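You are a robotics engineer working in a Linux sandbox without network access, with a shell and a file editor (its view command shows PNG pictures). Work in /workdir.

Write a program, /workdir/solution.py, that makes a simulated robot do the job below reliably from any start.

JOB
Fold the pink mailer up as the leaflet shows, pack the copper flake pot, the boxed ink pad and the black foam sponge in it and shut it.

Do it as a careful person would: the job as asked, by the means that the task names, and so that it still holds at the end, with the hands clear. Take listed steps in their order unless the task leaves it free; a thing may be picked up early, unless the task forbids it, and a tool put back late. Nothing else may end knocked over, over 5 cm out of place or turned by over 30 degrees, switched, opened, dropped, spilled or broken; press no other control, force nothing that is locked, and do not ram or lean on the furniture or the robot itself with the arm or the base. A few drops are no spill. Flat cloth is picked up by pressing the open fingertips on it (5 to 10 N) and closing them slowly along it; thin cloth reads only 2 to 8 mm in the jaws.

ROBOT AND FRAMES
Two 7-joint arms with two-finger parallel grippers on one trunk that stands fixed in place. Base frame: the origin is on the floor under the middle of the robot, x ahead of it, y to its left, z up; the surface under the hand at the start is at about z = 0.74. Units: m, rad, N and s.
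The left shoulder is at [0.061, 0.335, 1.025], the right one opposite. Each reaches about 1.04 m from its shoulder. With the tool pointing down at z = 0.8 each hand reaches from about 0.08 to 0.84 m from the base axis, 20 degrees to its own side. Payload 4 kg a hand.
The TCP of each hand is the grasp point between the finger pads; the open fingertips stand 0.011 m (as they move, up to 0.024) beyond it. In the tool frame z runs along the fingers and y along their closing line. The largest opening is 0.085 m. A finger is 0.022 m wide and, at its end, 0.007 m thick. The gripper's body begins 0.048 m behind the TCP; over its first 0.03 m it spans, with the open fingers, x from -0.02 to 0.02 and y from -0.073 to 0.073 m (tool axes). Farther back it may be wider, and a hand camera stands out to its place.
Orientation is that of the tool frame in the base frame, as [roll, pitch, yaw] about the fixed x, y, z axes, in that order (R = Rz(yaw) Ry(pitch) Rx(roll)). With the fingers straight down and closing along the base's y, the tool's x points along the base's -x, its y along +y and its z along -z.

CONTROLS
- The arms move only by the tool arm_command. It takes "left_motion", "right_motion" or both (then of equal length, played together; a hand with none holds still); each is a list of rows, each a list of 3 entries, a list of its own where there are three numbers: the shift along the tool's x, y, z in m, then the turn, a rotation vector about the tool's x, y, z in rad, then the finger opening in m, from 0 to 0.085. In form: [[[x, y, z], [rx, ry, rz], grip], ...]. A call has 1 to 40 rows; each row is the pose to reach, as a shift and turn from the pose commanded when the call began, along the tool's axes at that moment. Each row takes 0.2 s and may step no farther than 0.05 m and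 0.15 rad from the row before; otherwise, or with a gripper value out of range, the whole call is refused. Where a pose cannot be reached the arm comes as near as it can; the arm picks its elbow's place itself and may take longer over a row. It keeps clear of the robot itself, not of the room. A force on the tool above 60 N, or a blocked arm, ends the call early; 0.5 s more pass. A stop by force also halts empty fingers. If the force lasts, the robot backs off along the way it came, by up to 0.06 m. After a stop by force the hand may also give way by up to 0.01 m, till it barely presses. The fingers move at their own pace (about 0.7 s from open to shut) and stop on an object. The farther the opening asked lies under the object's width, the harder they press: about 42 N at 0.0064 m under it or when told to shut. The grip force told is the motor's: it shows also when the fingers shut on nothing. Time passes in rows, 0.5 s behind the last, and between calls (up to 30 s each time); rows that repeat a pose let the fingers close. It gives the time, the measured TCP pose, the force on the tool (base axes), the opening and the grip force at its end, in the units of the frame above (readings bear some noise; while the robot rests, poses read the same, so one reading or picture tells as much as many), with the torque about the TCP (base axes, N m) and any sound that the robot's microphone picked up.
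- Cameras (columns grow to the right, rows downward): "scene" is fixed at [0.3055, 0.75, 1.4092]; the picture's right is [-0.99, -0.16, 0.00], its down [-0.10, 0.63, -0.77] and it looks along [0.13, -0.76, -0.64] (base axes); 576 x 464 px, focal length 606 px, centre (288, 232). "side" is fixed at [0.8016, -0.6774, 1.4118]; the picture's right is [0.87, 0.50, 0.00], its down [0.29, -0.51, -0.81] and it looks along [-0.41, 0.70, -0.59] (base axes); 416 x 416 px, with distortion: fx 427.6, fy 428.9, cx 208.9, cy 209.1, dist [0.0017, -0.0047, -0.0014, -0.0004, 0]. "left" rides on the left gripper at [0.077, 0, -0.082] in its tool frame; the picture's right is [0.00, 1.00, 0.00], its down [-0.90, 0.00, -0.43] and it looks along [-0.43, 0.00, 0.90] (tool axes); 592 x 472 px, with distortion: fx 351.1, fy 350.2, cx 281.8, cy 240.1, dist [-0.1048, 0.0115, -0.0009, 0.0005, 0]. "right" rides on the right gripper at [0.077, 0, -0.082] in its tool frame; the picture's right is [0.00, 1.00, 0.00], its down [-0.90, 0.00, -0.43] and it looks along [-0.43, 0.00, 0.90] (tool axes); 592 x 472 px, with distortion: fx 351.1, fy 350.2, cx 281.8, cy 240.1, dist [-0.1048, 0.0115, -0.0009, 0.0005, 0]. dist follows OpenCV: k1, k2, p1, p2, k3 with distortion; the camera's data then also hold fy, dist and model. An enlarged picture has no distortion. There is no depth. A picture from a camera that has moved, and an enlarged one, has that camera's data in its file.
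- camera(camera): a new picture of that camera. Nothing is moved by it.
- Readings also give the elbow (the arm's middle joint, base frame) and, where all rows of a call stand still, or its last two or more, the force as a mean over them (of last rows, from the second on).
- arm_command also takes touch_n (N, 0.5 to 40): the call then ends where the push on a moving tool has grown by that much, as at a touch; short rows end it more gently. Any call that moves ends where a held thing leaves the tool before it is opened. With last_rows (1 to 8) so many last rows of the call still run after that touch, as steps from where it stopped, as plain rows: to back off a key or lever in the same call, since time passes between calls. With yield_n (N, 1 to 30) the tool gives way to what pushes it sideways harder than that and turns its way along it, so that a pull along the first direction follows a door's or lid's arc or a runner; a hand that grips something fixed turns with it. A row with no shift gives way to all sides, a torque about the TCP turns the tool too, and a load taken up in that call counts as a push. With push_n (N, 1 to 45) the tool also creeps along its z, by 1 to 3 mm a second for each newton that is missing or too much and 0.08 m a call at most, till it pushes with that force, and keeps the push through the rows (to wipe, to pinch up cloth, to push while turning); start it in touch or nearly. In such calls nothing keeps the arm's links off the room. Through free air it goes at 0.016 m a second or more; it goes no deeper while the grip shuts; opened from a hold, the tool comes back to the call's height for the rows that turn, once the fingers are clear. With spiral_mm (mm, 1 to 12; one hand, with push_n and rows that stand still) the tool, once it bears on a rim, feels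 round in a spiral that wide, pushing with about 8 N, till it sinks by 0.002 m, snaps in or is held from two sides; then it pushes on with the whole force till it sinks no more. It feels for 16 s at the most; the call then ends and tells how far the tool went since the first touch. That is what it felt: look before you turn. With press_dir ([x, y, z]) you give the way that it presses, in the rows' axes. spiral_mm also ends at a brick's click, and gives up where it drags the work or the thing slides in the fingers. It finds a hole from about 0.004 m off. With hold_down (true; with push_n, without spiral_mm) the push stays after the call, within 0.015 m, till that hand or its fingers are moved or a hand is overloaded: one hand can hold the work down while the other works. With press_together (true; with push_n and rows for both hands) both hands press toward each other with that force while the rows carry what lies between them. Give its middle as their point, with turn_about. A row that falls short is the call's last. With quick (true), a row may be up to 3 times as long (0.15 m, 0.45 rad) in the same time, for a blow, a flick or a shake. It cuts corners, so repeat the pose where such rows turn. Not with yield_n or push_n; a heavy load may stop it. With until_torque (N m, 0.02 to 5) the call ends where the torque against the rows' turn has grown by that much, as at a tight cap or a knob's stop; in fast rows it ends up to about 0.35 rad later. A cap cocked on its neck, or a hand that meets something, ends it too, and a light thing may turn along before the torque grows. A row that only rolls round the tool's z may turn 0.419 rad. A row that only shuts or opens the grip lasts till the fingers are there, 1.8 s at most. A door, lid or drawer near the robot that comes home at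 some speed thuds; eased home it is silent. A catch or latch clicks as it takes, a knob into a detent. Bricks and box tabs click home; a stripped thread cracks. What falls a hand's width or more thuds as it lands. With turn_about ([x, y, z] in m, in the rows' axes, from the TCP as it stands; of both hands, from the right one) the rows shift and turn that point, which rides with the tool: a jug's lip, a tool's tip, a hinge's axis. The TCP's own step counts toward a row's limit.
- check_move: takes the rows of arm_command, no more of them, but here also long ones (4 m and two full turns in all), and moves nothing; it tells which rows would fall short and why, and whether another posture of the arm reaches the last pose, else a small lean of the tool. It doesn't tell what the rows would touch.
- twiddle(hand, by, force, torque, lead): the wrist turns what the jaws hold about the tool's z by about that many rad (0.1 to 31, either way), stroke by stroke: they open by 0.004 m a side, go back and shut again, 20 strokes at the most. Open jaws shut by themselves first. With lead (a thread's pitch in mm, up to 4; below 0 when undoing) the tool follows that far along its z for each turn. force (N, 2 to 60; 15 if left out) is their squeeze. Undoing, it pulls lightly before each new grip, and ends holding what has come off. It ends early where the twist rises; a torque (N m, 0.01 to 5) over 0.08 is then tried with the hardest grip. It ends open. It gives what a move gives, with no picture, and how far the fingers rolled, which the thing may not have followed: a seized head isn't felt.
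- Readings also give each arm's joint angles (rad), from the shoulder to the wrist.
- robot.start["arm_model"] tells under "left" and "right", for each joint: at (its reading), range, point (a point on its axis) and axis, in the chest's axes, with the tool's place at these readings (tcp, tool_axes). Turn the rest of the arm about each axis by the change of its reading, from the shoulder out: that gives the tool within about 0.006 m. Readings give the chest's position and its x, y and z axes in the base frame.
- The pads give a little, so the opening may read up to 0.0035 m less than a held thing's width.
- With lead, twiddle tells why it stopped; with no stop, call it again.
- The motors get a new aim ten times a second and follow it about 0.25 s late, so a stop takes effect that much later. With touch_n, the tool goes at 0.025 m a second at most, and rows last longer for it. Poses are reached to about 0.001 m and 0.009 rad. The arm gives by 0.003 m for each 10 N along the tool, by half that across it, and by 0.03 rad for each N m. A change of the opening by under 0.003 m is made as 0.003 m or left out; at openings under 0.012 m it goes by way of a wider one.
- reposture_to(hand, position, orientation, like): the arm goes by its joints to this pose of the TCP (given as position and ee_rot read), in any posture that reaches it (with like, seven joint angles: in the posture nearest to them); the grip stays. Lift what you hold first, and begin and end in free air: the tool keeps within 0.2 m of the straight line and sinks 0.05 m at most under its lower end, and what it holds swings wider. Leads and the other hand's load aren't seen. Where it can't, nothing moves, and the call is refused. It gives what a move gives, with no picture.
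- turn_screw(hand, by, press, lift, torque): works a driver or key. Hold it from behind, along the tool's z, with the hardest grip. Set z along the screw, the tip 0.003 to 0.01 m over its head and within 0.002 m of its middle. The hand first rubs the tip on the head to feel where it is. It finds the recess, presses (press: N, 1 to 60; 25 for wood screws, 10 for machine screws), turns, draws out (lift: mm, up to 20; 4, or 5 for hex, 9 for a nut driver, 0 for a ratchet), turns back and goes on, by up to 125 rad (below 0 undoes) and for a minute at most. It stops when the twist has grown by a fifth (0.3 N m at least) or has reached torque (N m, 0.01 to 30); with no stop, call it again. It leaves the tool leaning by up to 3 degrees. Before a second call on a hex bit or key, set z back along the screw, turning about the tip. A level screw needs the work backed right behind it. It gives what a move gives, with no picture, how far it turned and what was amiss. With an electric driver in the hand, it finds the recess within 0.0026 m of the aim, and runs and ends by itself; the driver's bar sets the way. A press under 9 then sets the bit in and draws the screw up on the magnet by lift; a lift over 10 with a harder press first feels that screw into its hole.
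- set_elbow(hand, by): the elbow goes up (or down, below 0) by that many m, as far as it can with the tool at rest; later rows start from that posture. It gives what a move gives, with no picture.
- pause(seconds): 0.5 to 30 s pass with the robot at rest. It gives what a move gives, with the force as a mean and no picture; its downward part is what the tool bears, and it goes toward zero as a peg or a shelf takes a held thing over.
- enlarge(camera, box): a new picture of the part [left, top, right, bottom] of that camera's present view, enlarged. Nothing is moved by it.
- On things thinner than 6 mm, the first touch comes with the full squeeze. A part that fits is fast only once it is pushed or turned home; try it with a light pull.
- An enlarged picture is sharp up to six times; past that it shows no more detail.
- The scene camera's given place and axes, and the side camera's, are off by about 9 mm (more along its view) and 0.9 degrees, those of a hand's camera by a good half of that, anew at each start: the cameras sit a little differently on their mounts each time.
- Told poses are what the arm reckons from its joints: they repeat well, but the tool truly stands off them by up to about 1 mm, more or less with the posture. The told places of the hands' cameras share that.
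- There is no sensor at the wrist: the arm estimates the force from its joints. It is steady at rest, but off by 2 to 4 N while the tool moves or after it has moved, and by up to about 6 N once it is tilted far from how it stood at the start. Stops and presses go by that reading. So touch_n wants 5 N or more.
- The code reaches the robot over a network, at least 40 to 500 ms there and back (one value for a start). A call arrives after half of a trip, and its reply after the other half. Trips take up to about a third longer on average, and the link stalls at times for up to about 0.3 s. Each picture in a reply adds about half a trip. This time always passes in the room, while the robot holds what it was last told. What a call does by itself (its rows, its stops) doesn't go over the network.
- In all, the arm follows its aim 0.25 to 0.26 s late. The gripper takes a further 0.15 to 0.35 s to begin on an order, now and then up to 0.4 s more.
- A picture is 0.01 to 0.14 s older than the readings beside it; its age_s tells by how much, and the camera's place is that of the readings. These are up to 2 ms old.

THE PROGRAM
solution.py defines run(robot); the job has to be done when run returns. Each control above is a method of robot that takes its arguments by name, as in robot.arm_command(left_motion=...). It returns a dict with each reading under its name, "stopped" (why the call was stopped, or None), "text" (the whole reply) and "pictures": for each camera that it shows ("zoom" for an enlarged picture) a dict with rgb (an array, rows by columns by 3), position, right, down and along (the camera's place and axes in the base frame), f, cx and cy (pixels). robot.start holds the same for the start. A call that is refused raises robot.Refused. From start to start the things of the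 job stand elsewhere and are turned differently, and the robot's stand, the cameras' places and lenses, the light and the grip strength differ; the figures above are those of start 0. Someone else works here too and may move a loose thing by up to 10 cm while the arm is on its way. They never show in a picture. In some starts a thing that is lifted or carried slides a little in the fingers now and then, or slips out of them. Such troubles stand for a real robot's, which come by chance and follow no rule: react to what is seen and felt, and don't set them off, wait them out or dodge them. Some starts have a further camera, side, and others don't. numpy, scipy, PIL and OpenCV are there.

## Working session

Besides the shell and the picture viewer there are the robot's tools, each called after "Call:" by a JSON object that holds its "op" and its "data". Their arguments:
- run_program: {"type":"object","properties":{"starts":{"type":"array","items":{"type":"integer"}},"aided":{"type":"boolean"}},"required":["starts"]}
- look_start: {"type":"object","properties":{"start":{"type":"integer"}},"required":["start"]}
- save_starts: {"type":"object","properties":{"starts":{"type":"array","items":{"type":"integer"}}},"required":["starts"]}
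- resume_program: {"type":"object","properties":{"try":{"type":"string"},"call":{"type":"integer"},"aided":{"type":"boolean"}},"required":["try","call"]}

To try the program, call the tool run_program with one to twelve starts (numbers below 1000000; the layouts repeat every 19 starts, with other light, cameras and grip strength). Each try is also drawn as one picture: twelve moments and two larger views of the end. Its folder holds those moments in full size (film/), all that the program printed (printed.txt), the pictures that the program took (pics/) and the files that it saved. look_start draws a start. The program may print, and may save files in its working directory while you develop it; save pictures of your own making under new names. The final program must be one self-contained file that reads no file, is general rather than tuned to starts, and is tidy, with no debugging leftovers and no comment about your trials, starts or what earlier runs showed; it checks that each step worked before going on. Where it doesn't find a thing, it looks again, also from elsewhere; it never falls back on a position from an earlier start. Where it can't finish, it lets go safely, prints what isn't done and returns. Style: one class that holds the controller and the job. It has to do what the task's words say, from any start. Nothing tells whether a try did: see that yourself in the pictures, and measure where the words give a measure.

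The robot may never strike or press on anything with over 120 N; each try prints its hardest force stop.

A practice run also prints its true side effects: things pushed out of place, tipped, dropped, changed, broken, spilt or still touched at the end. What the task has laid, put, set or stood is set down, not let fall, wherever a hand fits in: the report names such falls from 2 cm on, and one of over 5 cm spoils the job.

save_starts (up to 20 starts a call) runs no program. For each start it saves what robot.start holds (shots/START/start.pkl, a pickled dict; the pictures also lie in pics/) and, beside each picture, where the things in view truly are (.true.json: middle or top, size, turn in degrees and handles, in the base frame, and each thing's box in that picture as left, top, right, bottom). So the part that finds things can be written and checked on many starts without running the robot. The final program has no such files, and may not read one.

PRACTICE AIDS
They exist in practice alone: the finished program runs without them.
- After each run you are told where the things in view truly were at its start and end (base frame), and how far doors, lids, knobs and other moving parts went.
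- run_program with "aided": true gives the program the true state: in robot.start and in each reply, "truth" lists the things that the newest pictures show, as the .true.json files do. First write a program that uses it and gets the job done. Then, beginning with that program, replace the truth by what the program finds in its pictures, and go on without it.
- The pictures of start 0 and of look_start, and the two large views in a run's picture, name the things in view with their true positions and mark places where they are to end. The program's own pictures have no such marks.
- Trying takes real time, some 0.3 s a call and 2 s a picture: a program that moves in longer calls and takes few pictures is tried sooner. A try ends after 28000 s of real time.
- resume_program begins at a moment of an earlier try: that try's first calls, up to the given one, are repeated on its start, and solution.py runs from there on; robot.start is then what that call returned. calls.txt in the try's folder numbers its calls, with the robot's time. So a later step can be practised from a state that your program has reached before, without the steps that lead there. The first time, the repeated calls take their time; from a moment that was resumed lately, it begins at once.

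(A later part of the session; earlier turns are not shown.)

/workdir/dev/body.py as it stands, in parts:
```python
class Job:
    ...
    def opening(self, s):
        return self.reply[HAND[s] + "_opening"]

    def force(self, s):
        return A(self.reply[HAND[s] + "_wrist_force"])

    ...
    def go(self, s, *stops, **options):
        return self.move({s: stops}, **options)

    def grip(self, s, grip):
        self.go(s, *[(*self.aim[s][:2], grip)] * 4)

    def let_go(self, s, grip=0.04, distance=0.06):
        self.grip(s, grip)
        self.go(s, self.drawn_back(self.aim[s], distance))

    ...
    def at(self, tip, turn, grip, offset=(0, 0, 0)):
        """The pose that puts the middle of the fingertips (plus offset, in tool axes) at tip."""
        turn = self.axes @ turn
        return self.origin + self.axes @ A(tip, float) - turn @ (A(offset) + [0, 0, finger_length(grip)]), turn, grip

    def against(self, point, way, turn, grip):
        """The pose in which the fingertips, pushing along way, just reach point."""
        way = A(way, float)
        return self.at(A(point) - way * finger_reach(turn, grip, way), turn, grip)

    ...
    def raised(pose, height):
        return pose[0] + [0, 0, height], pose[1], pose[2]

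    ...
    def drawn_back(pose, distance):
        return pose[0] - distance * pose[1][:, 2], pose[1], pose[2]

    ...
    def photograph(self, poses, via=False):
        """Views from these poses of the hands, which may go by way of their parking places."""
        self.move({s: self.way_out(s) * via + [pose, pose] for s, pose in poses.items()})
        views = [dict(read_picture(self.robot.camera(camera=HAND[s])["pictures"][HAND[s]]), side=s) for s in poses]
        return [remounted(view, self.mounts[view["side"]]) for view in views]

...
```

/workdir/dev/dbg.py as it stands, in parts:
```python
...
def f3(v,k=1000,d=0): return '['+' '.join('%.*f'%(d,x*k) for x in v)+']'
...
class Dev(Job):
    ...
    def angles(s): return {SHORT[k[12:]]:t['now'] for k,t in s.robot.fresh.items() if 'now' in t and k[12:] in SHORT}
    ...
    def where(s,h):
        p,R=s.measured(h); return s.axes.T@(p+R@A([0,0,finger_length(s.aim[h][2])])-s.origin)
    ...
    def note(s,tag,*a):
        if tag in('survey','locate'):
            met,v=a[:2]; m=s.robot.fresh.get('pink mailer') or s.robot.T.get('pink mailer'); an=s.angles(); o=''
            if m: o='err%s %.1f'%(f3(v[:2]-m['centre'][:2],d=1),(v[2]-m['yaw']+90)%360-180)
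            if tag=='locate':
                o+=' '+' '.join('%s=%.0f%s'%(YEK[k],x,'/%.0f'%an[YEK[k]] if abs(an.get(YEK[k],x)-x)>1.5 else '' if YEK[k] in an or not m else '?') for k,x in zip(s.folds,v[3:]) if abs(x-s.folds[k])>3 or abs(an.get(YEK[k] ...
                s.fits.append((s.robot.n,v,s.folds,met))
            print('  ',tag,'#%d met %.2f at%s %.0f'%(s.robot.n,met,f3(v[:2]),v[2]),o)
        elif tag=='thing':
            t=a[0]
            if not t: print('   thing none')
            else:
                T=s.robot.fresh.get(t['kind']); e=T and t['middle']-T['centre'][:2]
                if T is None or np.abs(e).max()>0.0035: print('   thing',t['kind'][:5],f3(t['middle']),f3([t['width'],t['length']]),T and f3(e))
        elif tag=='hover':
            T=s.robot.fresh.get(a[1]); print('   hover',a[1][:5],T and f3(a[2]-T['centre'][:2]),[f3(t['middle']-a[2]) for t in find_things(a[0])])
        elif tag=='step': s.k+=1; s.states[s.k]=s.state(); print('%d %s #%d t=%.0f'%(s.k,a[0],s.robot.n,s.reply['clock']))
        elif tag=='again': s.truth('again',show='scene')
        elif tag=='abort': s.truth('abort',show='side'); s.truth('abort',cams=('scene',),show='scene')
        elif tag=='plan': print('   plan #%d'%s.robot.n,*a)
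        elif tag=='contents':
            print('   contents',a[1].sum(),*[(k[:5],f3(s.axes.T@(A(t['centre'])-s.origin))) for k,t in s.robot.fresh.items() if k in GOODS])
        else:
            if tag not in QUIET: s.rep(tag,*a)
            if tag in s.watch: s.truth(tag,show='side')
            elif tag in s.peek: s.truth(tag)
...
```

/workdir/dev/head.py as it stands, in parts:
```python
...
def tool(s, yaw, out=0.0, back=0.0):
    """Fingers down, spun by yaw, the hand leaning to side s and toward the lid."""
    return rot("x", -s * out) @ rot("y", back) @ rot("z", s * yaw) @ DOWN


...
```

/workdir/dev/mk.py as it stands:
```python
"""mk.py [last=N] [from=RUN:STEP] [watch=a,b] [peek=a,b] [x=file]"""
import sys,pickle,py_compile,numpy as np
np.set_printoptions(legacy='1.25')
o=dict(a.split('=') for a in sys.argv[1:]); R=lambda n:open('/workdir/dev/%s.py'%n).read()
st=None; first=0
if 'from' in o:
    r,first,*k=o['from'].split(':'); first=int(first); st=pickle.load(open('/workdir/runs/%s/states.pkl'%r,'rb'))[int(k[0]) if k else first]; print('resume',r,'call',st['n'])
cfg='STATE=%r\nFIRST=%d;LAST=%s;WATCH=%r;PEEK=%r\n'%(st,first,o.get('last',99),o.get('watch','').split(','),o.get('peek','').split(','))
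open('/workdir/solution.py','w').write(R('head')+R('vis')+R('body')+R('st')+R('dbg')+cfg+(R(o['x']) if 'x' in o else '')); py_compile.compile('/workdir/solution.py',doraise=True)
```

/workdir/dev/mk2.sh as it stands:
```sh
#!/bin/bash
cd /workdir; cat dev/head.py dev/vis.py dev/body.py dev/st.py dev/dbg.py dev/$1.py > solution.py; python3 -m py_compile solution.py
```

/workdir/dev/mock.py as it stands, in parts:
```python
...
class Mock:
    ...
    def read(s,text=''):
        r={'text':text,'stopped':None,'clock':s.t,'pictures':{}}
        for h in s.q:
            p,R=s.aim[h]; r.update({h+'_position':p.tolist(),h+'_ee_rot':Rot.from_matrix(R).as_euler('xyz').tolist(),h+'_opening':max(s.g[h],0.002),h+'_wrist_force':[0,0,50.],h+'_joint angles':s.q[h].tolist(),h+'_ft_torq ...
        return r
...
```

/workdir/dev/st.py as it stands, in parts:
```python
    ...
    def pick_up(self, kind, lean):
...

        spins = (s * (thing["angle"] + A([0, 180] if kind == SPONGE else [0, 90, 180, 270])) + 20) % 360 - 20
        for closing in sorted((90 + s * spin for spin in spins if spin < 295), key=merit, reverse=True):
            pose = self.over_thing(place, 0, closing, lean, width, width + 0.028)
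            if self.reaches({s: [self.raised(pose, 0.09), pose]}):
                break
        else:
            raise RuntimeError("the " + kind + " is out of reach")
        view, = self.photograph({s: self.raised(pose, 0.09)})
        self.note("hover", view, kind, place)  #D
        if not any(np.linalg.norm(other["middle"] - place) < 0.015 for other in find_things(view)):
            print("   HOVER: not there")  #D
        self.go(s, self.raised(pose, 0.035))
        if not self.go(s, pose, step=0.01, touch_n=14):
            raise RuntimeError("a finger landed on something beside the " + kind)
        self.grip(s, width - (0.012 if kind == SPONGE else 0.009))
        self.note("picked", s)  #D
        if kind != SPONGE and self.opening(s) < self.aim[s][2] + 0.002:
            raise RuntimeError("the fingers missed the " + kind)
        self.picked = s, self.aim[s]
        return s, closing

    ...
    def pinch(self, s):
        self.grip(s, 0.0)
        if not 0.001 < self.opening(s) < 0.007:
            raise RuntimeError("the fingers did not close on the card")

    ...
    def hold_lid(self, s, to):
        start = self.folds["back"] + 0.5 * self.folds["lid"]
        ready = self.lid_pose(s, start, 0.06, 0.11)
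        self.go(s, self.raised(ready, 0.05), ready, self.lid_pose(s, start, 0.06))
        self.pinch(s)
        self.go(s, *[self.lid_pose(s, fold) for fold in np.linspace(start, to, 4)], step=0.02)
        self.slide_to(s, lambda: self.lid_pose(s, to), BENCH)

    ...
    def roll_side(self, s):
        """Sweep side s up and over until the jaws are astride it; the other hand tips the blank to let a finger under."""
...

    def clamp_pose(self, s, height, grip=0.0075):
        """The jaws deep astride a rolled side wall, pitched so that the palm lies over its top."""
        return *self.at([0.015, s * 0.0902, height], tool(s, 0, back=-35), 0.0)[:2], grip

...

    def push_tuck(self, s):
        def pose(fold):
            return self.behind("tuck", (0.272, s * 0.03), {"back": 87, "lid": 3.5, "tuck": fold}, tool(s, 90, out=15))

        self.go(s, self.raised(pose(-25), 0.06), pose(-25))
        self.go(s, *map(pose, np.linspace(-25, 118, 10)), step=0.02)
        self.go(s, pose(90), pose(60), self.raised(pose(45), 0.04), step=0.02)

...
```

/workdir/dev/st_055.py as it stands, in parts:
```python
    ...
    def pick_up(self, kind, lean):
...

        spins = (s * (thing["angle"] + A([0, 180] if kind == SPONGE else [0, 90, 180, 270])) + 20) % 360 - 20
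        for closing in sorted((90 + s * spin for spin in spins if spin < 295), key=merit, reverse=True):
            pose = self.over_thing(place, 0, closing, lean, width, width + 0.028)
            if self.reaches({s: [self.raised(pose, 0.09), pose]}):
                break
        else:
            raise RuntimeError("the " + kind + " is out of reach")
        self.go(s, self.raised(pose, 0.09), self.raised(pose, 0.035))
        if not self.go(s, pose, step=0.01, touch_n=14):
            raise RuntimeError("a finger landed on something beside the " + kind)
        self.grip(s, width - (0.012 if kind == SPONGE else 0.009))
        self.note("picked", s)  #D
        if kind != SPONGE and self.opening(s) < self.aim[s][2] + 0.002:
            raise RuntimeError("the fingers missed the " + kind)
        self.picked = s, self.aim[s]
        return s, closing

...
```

View /workdir/runs/059_start7/sheet0.jpg

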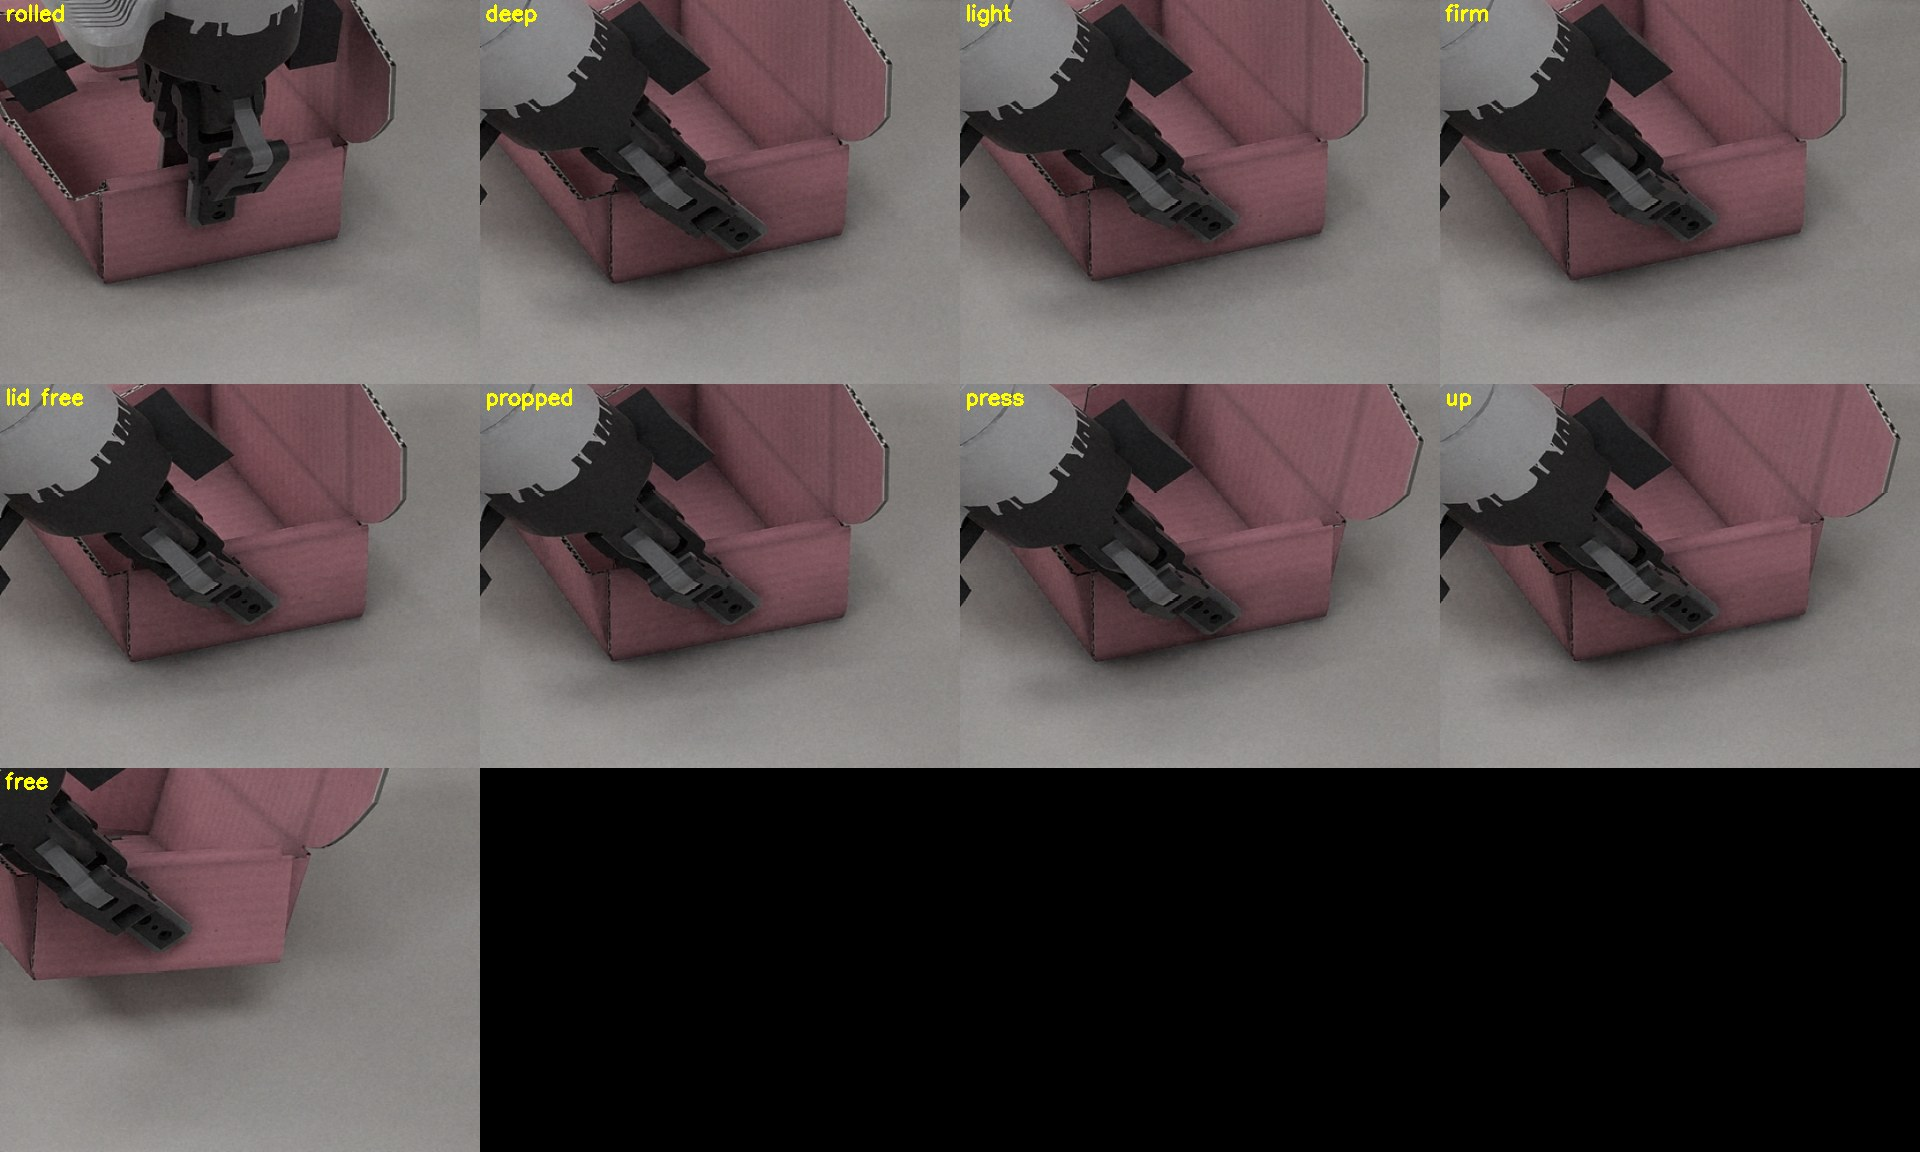

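```bash
cd /workdir && python3 - <<'E'
p='dev/st.py'; t=open(p).read()
old=t[t.index("    def clamp_pose("):t.index("    def push_tuck(")]
new='''    def clamp_pose(self, s, height, grip):
        """The jaws deep astride a rolled side wall, pitched so that the palm lies over its top."""
        return *self.at([0.026, s * 0.0902, height], tool(s, 0, back=-35), 0.0)[:2], grip

    def press_tabs(self, s):
        """Squeeze the wall flush, then ease the jaws and let the palm press its tabs down into their slots."""
        self.grip(s, 0.003)
        self.grip(s, 0.0075)
        self.go(s, *[self.clamp_pose(s, -0.005, 0.0075)] * 8, step=0.003)
        self.note("seat", s)  #D
        self.go(s, self.clamp_pose(s, 0.017, 0.0075), step=0.01)

    def prop_front(self, s):
        """Leave the lid to push the front wall upright, or its ear would hold up the clamped side wall's top."""
        def pose(u):
            return self.against([u, -s * 0.012, 0.052], [1, 0, 0], tool(s, 0, out=52, back=-10), 0.0)

        held, ready = self.aim[s], self.drawn_back(pose(-0.08), 0.08)
        self.let_go(s, distance=0.11)
        clear = self.aim[s]
        self.go(s, self.raised(ready, 0.08), ready, pose(-0.08))
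        self.go(s, pose(-0.03), step=0.005, touch_n=20)
        self.note("prop", s)  #D
        self.go(s, pose(-0.08), self.drawn_back(pose(-0.08), 0.15), clear, (*held[:2], clear[2]))
        self.pinch(s)

    def fold_side(self, s):
        self.hold_lid(-s, 72)
        self.clicks = 0
        self.roll_side(s)
        self.go(s, self.clamp_pose(s, 0.019, 0.04), self.clamp_pose(s, 0.021, 0.02), step=0.01)
        for press in range(6):
            if press % 2 == 0:
                self.grip(s, 0.003)
                self.note("deep", s)  #D
                self.prop_front(-s)
            self.press_tabs(s)
            if self.clicks:
                break
        self.let_go(s, 0.035, 0.08)
        self.let_go(-s, distance=0.11)

'''
t=t.replace(old,new)
old=t[t.index("        view, = self.photograph({s: self.raised(pose, 0.09)})"):t.index("        if not self.go(s, pose, step=0.01, touch_n=14)")]
t=t.replace(old,"        self.go(s, self.raised(pose, 0.09), self.raised(pose, 0.035))\n")
open(p,'w').write(t)
p='dev/dbg.py'; t=open(p).read()
old=t[t.index("        elif tag=='hover':"):t.index("        elif tag=='step':")]
t=t.replace(old,""); open(p,'w').write(t)
E
python3 dev/mk.py from=057_start7:10 last=11 peek=deep,prop,seat
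```

```text
resume 057_start7 call 212
```

Call:
{"op": "resume_program", "data": {"try": "057_start7", "call": 212, "aided": true}}

```text
start 7: the program ran to its end; ended at 768 s after 187 calls; force stops 0; side effects: none; picture: runs/060_start7/film.png
truly, at the start (base frame, m): pink mailer middle [0.531, -0.001, 0.741], turned 111.0 degrees; copper flake pot middle [0.393, 0.274, 0.756], turned -165.0 degrees; pink mailer inside top [0.528, -0.002, 0.743], turned 111.0 degrees; boxed ink pad middle [0.404, -0.306, 0.751], turned -76.0 degrees; black foam sponge middle [0.489, -0.265, 0.749]; pink mailer right inner wall middle [0.463, 0.181, 0.741], turned to 0.0 degrees (shut 90.0, open 0.0); pink mailer right wall top middle [0.475, 0.149, 0.741], turned to 0.0 degrees (shut 90.0, open 0.0); pink mailer right outer wall middle [0.487, 0.116, 0.741], turned to -0.0 degrees (shut 90.0, open 0.0); pink mailer right front ear middle [0.572, 0.137, 0.741], turned to -0.0 degrees (shut 90.0, open 0.0); pink mailer right back ear middle [0.41, 0.076, 0.741], turned to 0.0 degrees (shut 90.0, open 0.0); pink mailer front wall middle [0.613, 0.03, 0.741], turned to 0.0 degrees (shut 90.0, open 0.0); pink mailer left lid wing middle [0.405, -0.161, 0.741], turned to 0.0 degrees (shut 90.0, open 0.0); pink mailer left back ear middle [0.491, -0.139, 0.741], turned to 0.0 degrees (shut 90.0, open 0.0); pink mailer left inner wall middle [0.6, -0.182, 0.741], turned to 0.0 degrees (shut 90.0, open 0.0); pink mailer left wall top middle [0.588, -0.15, 0.741], turned to 0.0 degrees (shut 90.0, open 0.0); pink mailer back wall middle [0.449, -0.032, 0.741], turned to -0.0 degrees (shut 90.0, open 0.0)
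truly, at the end (base frame, m): pink mailer middle [0.5, -0.023, 0.741], turned -105.0 degrees; copper flake pot middle [0.38, 0.417, 0.756], turned -165.0 degrees; pink mailer inside top [0.504, -0.025, 0.743], turned -105.0 degrees; boxed ink pad middle [0.38, -0.422, 0.751], turned -76.0 degrees; black foam sponge middle [0.5, -0.443, 0.749]; pink mailer right wall top middle [0.466, -0.152, 0.793], turned to 43.5 degrees (shut 90.0, open 0.0); pink mailer right lid wing middle [0.577, -0.153, 0.848], turned to -0.2 degrees (shut 90.0, open 0.0); pink mailer right inner wall middle [0.473, -0.124, 0.807], turned to 67.5 degrees (shut 90.0, open 0.0); pink mailer right outer wall middle [0.471, -0.133, 0.766], turned to 50.3 degrees (shut 90.0, open 0.0); pink mailer right back ear middle [0.522, -0.124, 0.779], turned to 85.2 degrees (shut 90.0, open 0.0); pink mailer right front ear middle [0.439, -0.102, 0.777], turned to 86.1 degrees (shut 90.0, open 0.0); pink mailer left inner wall middle [0.549, 0.164, 0.743], turned to 0.9 degrees (shut 90.0, open 0.0); pink mailer left wall top middle [0.541, 0.131, 0.742], turned to 0.8 degrees (shut 90.0, open 0.0); pink mailer left front ear middle [0.485, 0.074, 0.777], turned to 87.9 degrees (shut 90.0, open 0.0); pink mailer tuck flap middle [0.637, -0.06, 0.923], turned to 0.0 degrees (shut 90.0, open 0.0); pink mailer left outer wall middle [0.532, 0.097, 0.742], turned to 0.0 degrees (shut 90.0, open 0.0)
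truly, parts that move: pink mailer right inner wall turns from 90 (shut) to 0 (open) degrees: 0 at the start, 0 to 123.4 on the way, 67.5 at the end; pink mailer right wall top turns from 90 (shut) to 0 (open) degrees: 0 at the start, 0 to 80.2 on the way, 43.5 at the end; pink mailer right outer wall turns from 90 (shut) to 0 (open) degrees: -0 at the start, -0 to 94.6 on the way, 50.3 at the end; pink mailer right front ear turns from 90 (shut) to 0 (open) degrees: -0 at the start, -0 to 110.3 on the way, 86.1 at the end; pink mailer right back ear turns from 90 (shut) to 0 (open) degrees: 0 at the start, 0 to 121.8 on the way, 85.2 at the end; pink mailer front wall turns from 90 (shut) to 0 (open) degrees: 0 at the start, 0 to 91.3 on the way, 76.9 at the end; pink mailer left lid wing turns from 90 (shut) to 0 (open) degrees: 0 at the start, -2.1 to 0.8 on the way, -0.1 at the end; pink mailer left back ear turns from 90 (shut) to 0 (open) degrees: 0 at the start, 0 to 87.8 on the way, 87.5 at the end
18] F[-7 -2 36] g10.0
  #268 seat B=91 F=91 Lw=-2 Rbe=90 Rfe=90 Ri=109 Ro=90 Rt=71 ('[10 0 2]', 2, 0)
  #272 deep B=91 F=91 Lw=-2 Rbe=90 Rfe=90 Ri=111 Ro=90 Rt=69 ('[10 -1 3]', 1, 1)
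   prop #276 l[-47 -12 51] e[-6 -0 -1] F[-9 3 2] g0.0
  #278 prop B=91 F=91 Lbe=88 Lfe=88 Rbe=90 Rfe=90 Ri=112 Ro=90 Rt=68 ('[22 -4 3]', -2, 2)
   seat #283 r[27 -88 13] e[2 2 18] F[-7 -3 33] g10.0
  #285 seat B=91 F=83 Lw=-2 Rbe=90 Rfe=90 Ri=109 Ro=90 Rt=71 ('[10 1 2]', 2, 0)
   seat #289 r[28 -88 13] e[2 2 18] F[-7 -3 36] g10.0
  #291 seat B=91 F=83 Lw=-2 Rbe=90 Rfe=90 Ri=109 Ro=90 Rt=71 ('[9 1 2]', 2, 0)
   locate #299 met 0.89 at[482 5] 5 err[-0.3 1.3] -0.2 Lbe=94/88 Rfe=94/86 Rbe=94/88 Ro=48 Rt=47/40 Ri=47/72
  #303 again Lbe=88 Lfe=88 Rfe=86 Ri=72 Ro=49 Rt=40 ('[0 -1 1]', 0, 0)
  #317 deep B=90 F=79 Rbe=89 Rfe=89 Ri=87 Ro=88 Rt=63 ('[5 -3 1]', 1, 0)
   prop #321 l[-45 -12 52] e[-4 -0 0] F[-4 4 2] g0.0
  #323 prop B=81 F=91 Lbe=88 Lfe=88 Rbe=89 Rfe=89 Ri=74 Ro=88 Rt=74 ('[23 -9 1]', -6, 0)
While trying to roll the right side wall: the fingers did not close on the card
   >> 327 stopped in row 3 (right hand): the held thing left the tool
   locate #337 met 0.87 at[506 -25] -8 err[-0.6 0.5] 0.1 Rfe=94/86 Rbe=93/84 Ri=47/67
  #341 again Lfe=88 Rbe=84 Rfe=86 Ri=67 Ro=50 Rt=44 ('[1 -0 1]', 0, 0)
  #355 deep B=91 F=79 Rbe=89 Rfe=89 Ri=87 Ro=88 Rt=62 ('[7 -4 1]', 1, 0)
   prop #359 l[-44 -11 52] e[-3 1 0] F[-4 4 2] g0.0
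  #361 prop B=81 F=91 Lbe=88 Lfe=88 Rbe=89 Rfe=89 Ri=75 Ro=88 Rt=73 ('[24 -9 1]', -5, 0)
While trying to roll the right side wall: the fingers did not close on the card
   locate #374 met 0.90 at[499 -23] -15 err[-0.9 -0.0] 0.3 Rfe=94/86 Rbe=93/85 Rt=48/44 Ri=47/68
  #378 again Lfe=88 Rbe=85 Rfe=86 Ri=68 Ro=50 Rt=44 ('[1 0 1]', 0, 0)
   >> 379 left hand out of reach, approached as far as the arm can: row 10 (row 10: joint 6 at its end (1 is at the shoulder); short by 0.02
While trying to roll the right side wall: out of reach, approached as far as the arm can: row 10 (row 10: joint 6 at its end (1 is at the shoulder); short by 0.021 m and 0.07 rad)
   locate #386 met 0.89 at[499 -23] -15 err[-1.1 -0.2] 0.3 Lfe=93/88 Rfe=95/86 Rbe=93/85 Rt=50/44 Ri=50/68
  #390 again Lfe=88 Rbe=85 Rfe=86 Ri=68 Ro=50 Rt=44 ('[1 0 1]', 0, 0)
  #393 abort Lfe=88 Rbe=85 Rfe=86 Ri=68 Ro=50 Rt=44 ('[1 0 1]', 0, 0)
  #395 abort Lfe=88 Rbe=85 Rfe=86 Ri=68 Ro=50 Rt=44 ('[1 0 1]', 0, 0)
Stopped: could not roll the right side wall. Not done: roll the right side wall; roll the left side wall
```

```bash
cd /workdir && head -24 runs/060_start7/printed.txt | cut -c1-150; grep -n "def \|^class " dev/geo.py | head -30
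```

```text
10 roll the right side wall #212 t=417
  #226 deep B=91 F=78 Lw=-2 Rbe=90 Rfe=90 Ri=123 Ro=90 Rt=56 Rw=-2 ('[11 -2 2]', 1, 0)
   prop #230 l[-49 -12 51] e[-8 -0 -1] F[-9 3 2] g0.0
  #232 prop B=91 F=81 Lbe=88 Lfe=88 Rbe=90 Rfe=90 Ri=120 Ro=90 Rt=60 Rw=-2 ('[28 -5 2]', -4, 0)
   seat #237 r[27 -88 14] e[1 2 19] F[-8 -2 38] g9.6
  #239 seat B=91 F=82 Rbe=90 Rfe=90 Ri=111 Ro=90 Rt=69 ('[11 0 2]', 2, 0)
   seat #243 r[27 -89 13] e[1 1 18] F[-8 -4 38] g10.0
  #245 seat B=91 F=82 Lw=-2 Rbe=90 Rfe=90 Ri=110 Ro=90 Rt=70 ('[10 0 2]', 1, 0)
  #249 deep B=91 F=82 Lw=-2 Rbe=90 Rfe=90 Ri=112 Ro=90 Rt=68 ('[10 -1 2]', 1, 1)
   prop #253 l[-47 -13 52] e[-6 -1 0] F[-7 3 2] g0.0
  #255 prop B=91 F=91 Lbe=88 Lfe=88 Rbe=90 Rfe=90 Ri=112 Ro=90 Rt=68 ('[22 -4 3]', -3, 1)
   seat #260 r[27 -88 13] e[1 2 18] F[-9 -1 36] g10.0
  #262 seat B=91 F=91 Lw=-2 Rbe=90 Rfe=90 Ri=109 Ro=90 Rt=71 ('[10 0 2]', 2, 0)
   seat #266 r[28 -88 13] e[2 2 18] F[-7 -2 36] g10.0
  #268 seat B=91 F=91 Lw=-2 Rbe=90 Rfe=90 Ri=109 Ro=90 Rt=71 ('[10 0 2]', 2, 0)
  #272 deep B=91 F=91 Lw=-2 Rbe=90 Rfe=90 Ri=111 Ro=90 Rt=69 ('[10 -1 3]', 1, 1)
   prop #276 l[-47 -12 51] e[-6 -0 -1] F[-9 3 2] g0.0
  #278 prop B=91 F=91 Lbe=88 Lfe=88 Rbe=90 Rfe=90 Ri=112 Ro=90 Rt=68 ('[22 -4 3]', -2, 2)
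   seat #283 r[27 -88 13] e[2 2 18] F[-7 -3 33] g10.0
  #285 seat B=91 F=83 Lw=-2 Rbe=90 Rfe=90 Ri=109 Ro=90 Rt=71 ('[10 1 2]', 2, 0)
   seat #289 r[28 -88 13] e[2 2 18] F[-7 -3 36] g10.0
  #291 seat B=91 F=83 Lw=-2 Rbe=90 Rfe=90 Ri=109 Ro=90 Rt=71 ('[9 1 2]', 2, 0)
   locate #299 met 0.89 at[482 5] 5 err[-0.3 1.3] -0.2 Lbe=94/88 Rfe=94/86 Rbe=94/88 Ro=48 Rt=47/40 Ri=47/72
  #303 again Lbe=88 Lfe=88 Rfe=86 Ri=72 Ro=49 Rt=40 ('[0 -1 1]', 0, 0)
7:def rx(a): return Rot.from_euler('x',a,degrees=True).as_matrix()
8:def ry(a): return Rot.from_euler('y',a,degrees=True).as_matrix()
9:def rz(a): return Rot.from_euler('z',a,degrees=True).as_matrix()
11:def rod(a,t):
13:def fk(h,q):
20:def ik(h,q,p,R,n=30,null=0.1):
29:def tip(g): return float(np.interp(g,[0,.02,.04,.055,.07,.085],[.024,.024,.0224,.0199,.016,.0108]))
30:def boxpts(lo,hi,d=3.):
33:def bar(a,b,r,w):
37:def hand(g):
50:def rect(u0,u1,v0,v1): return [(u0,v0),(u1,v0),(u1,v1),(u0,v1)]
61:def frames(a):
71:def pdist(P,poly):
76:def clear(poses,a,lim=0.008):
91:def draw(poses,a,views=((0,90),(90,0),(0,0)),size=420,span=0.5,c=(0.03,0,0.08)):
103:def T(q,R,g,off=(0,0,0)): return (A(q,float)-R@(A([0,0,tip(g)])+A(off)),R,g)
105:def reach(h,path,o,q=None,verbose=False):
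```

```bash
cd /workdir && cat > dev/x6.py <<'E'
def fold_side(self, s):
    def look(tag):
        for cam in ('scene','side'): self.robot.camera(camera=cam)
        a=self.angles(); o,t,i=(np.radians(a.get(k,np.nan)) for k in('Ro','Rt','Ri'))
        v=93.5+63*np.cos(o)+7*np.cos(o+t)+63.5*np.cos(o+t+i); z=1.5+63*np.sin(o)+7*np.sin(o+t)+63.5*np.sin(o+t+i)
        print('%-10s'%tag,' '.join('%s=%.1f'%(k,a[k]) for k in('F','B','Ro','Rt','Ri') if k in a),'tip v %.2f z %.2f'%(v,z),'hand',f3(self.where(s),d=1),f3(self.force(s),1),'g%.1f/%.0f'%(1000*self.opening(s),self.reply['right_grip_force']))
    def at(z,g,n=5): self.go(s, *[self.clamp_pose(s, z, g)] * n, step=0.003); look('%.0f g%.0f'%(z*1000,g*1000))
    self.hold_lid(-s, 72)
    self.clicks = 0
    self.roll_side(s)
    self.go(s, self.clamp_pose(s, 0.019, 0.04), self.clamp_pose(s, 0.021, 0.02), step=0.01)
    at(0.021,0.003); at(0.021,0.0075); at(-0.005,0.0075); at(-0.005,0.0075,15); at(-0.005,0.014); at(0.004,0.014); at(0.010,0.014); at(0.013,0.014)
    at(-0.005,0.014); at(-0.005,0.0075); at(-0.005,0.003); at(-0.005,0.003,15); at(-0.005,0.0075); at(0.017,0.0075)
    raise SystemExit
Dev.fold_side=fold_side
E
python3 dev/mk.py from=057_start7:10 last=10 x=x6
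```

```text
resume 057_start7 call 212
```

Call:
{"op": "resume_program", "data": {"try": "057_start7", "call": 212, "aided": true}}

```text
start 7: the program ran to its end; ended at 485 s after 53 calls; force stops 0; side effects: order box lid is still touched; order box left dust is still touched; order box right side is still touched; order box right roll is still touched; order box right inner is still touched; picture: runs/061_start7/film.png
truly, at the start (base frame, m): pink mailer middle [0.531, -0.001, 0.741], turned 111.0 degrees; copper flake pot middle [0.393, 0.274, 0.756], turned -165.0 degrees; pink mailer inside top [0.528, -0.002, 0.743], turned 111.0 degrees; boxed ink pad middle [0.404, -0.306, 0.751], turned -76.0 degrees; black foam sponge middle [0.489, -0.265, 0.749]; pink mailer right inner wall middle [0.463, 0.181, 0.741], turned to 0.0 degrees (shut 90.0, open 0.0); pink mailer right wall top middle [0.475, 0.149, 0.741], turned to 0.0 degrees (shut 90.0, open 0.0); pink mailer right outer wall middle [0.487, 0.116, 0.741], turned to -0.0 degrees (shut 90.0, open 0.0); pink mailer right front ear middle [0.572, 0.137, 0.741], turned to -0.0 degrees (shut 90.0, open 0.0); pink mailer right back ear middle [0.41, 0.076, 0.741], turned to 0.0 degrees (shut 90.0, open 0.0); pink mailer front wall middle [0.613, 0.03, 0.741], turned to 0.0 degrees (shut 90.0, open 0.0); pink mailer left lid wing middle [0.405, -0.161, 0.741], turned to 0.0 degrees (shut 90.0, open 0.0); pink mailer left back ear middle [0.491, -0.139, 0.741], turned to 0.0 degrees (shut 90.0, open 0.0); pink mailer left inner wall middle [0.6, -0.182, 0.741], turned to 0.0 degrees (shut 90.0, open 0.0); pink mailer left wall top middle [0.588, -0.15, 0.741], turned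 to 0.0 degrees (shut 90.0, open 0.0); pink mailer back wall middle [0.449, -0.032, 0.741], turned to -0.0 degrees (shut 90.0, open 0.0)
truly, at the end (base frame, m): pink mailer middle [0.497, -0.003, 0.743], turned -90.0 degrees; copper flake pot middle [0.38, 0.417, 0.756], turned -165.0 degrees; pink mailer inside top [0.501, -0.003, 0.744], turned -90.0 degrees; boxed ink pad middle [0.38, -0.422, 0.751], turned -76.0 degrees; black foam sponge middle [0.5, -0.443, 0.749]; pink mailer right inner wall middle [0.497, -0.089, 0.777], turned to 111.9 degrees (shut 90.0, open 0.0); pink mailer right outer wall middle [0.498, -0.096, 0.775], turned to 90.0 degrees (shut 90.0, open 0.0); pink mailer right back ear middle [0.528, -0.092, 0.773], turned to 89.6 degrees (shut 90.0, open 0.0); pink mailer right wall top middle [0.497, -0.092, 0.807], turned to 68.0 degrees (shut 90.0, open 0.0); pink mailer right front ear middle [0.462, -0.093, 0.776], turned to 89.6 degrees (shut 90.0, open 0.0); pink mailer left lid wing middle [0.551, 0.103, 0.861], turned to -1.4 degrees (shut 90.0, open 0.0); pink mailer lid middle [0.551, -0.002, 0.861], turned to -1.3 degrees (shut 90.0, open 0.0); pink mailer tuck flap middle [0.55, -0.002, 0.944], turned to 0.0 degrees (shut 90.0, open 0.0); pink mailer right lid wing middle [0.552, -0.107, 0.862], turned to -1.5 degrees (shut 90.0, open 0.0); pink mailer back wall middle [0.553, -0.002, 0.775], turned to 91.3 degrees (shut 90.0, open 0.0); pink mailer front wall middle [0.436, -0.003, 0.773], turned to 82.4 degrees (shut 90.0, open 0.0)
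truly, parts that move: pink mailer right inner wall turns from 90 (shut) to 0 (open) degrees: 0 at the start, 0 to 123.7 on the way, 111.9 at the end; pink mailer right wall top turns from 90 (shut) to 0 (open) degrees: 0 at the start, 0 to 71.1 on the way, 68 at the end; pink mailer right outer wall turns from 90 (shut) to 0 (open) degrees: -0 at the start, -0 to 94.3 on the way, 90 at the end; pink mailer right front ear turns from 90 (shut) to 0 (open) degrees: -0 at the start, -0 to 108.6 on the way, 89.6 at the end; pink mailer right back ear turns from 90 (shut) to 0 (open) degrees: 0 at the start, 0 to 121.5 on the way, 89.6 at the end; pink mailer front wall turns from 90 (shut) to 0 (open) degrees: 0 at the start, 0 to 82.5 on the way, 82.4 at the end; pink mailer left lid wing turns from 90 (shut) to 0 (open) degrees: 0 at the start, -2.3 to 0.3 on the way, -1.4 at the end; pink mailer left back ear turns from 90 (shut) to 0 (open) degrees: 0 at the start, 0 to 87.8 on the way, 87.7 at the end
10 roll the right side wall #212 t=417
21 g3      F=78.3 B=91.3 Ro=90.5 Rt=55.6 Ri=123.5 tip v 86.70 z 4.90 hand [24.4 -91.1 21.2] [-3 4 0] g9.6/33
21 g8      F=79.2 B=91.3 Ro=90.4 Rt=54.7 Ri=122.5 tip v 84.66 z 5.06 hand [24.5 -90.1 21.4] [-2 4 -2] g10.8/12
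-5 g8      F=80.7 B=91.3 Ro=90.4 Rt=56.5 Ri=121.4 tip v 85.31 z 4.85 hand [27.2 -89.8 15.3] [-9 -2 39] g11.2/13
-5 g8      F=81.9 B=91.3 Ro=90.1 Rt=65.7 Ri=114.1 tip v 86.89 z 3.87 hand [27.1 -90.0 13.7] [-7 -2 38] g10.0/11
-5 g14     F=81.6 B=91.3 Ro=90.1 Rt=60.2 Ri=115.8 tip v 82.99 z 4.62 hand [24.7 -91.5 14.5] [-0 3 4] g14.4/0
4 g14      F=82.2 B=91.3 Ro=90.1 Rt=67.8 Ri=106.9 tip v 81.15 z 3.89 hand [25.2 -89.5 13.4] [-5 2 21] g14.4/0
10 g14     F=82.3 B=91.3 Ro=89.9 Rt=68.3 Ri=106.9 tip v 81.69 z 3.83 hand [25.5 -89.9 13.9] [-3 3 10] g14.4/1
13 g14     F=82.3 B=91.3 Ro=89.7 Rt=68.1 Ri=107.4 tip v 82.04 z 3.87 hand [25.6 -90.5 14.6] [-2 3 4] g14.4/1
-5 g14     F=82.4 B=91.3 Ro=89.6 Rt=71.1 Ri=104.3 tip v 81.80 z 3.55 hand [25.4 -89.8 12.8] [-9 -2 37] g14.4/0
-5 g8      F=82.3 B=91.3 Ro=89.7 Rt=69.8 Ri=106.3 tip v 82.62 z 3.62 hand [25.0 -90.1 12.2] [-7 -2 37] g13.2/20
-5 g3      F=82.3 B=91.3 Ro=89.7 Rt=69.8 Ri=106.7 tip v 83.06 z 3.59 hand [25.4 -90.0 12.2] [-6 -2 37] g12.8/19
-5 g3      F=82.5 B=91.3 Ro=89.9 Rt=70.6 Ri=109.5 tip v 87.01 z 3.34 hand [26.0 -90.1 12.0] [-4 -2 36] g10.0/28
-5 g8      F=82.4 B=91.3 Ro=90.0 Rt=68.7 Ri=111.3 tip v 86.98 z 3.54 hand [23.5 -91.8 12.9] [-0 0 4] g9.6/5
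17 g8      F=82.4 B=91.3 Ro=90.0 Rt=68.0 Ri=111.9 tip v 86.90 z 3.62 hand [25.1 -91.6 15.0] [-0 2 -4] g9.6/8
```

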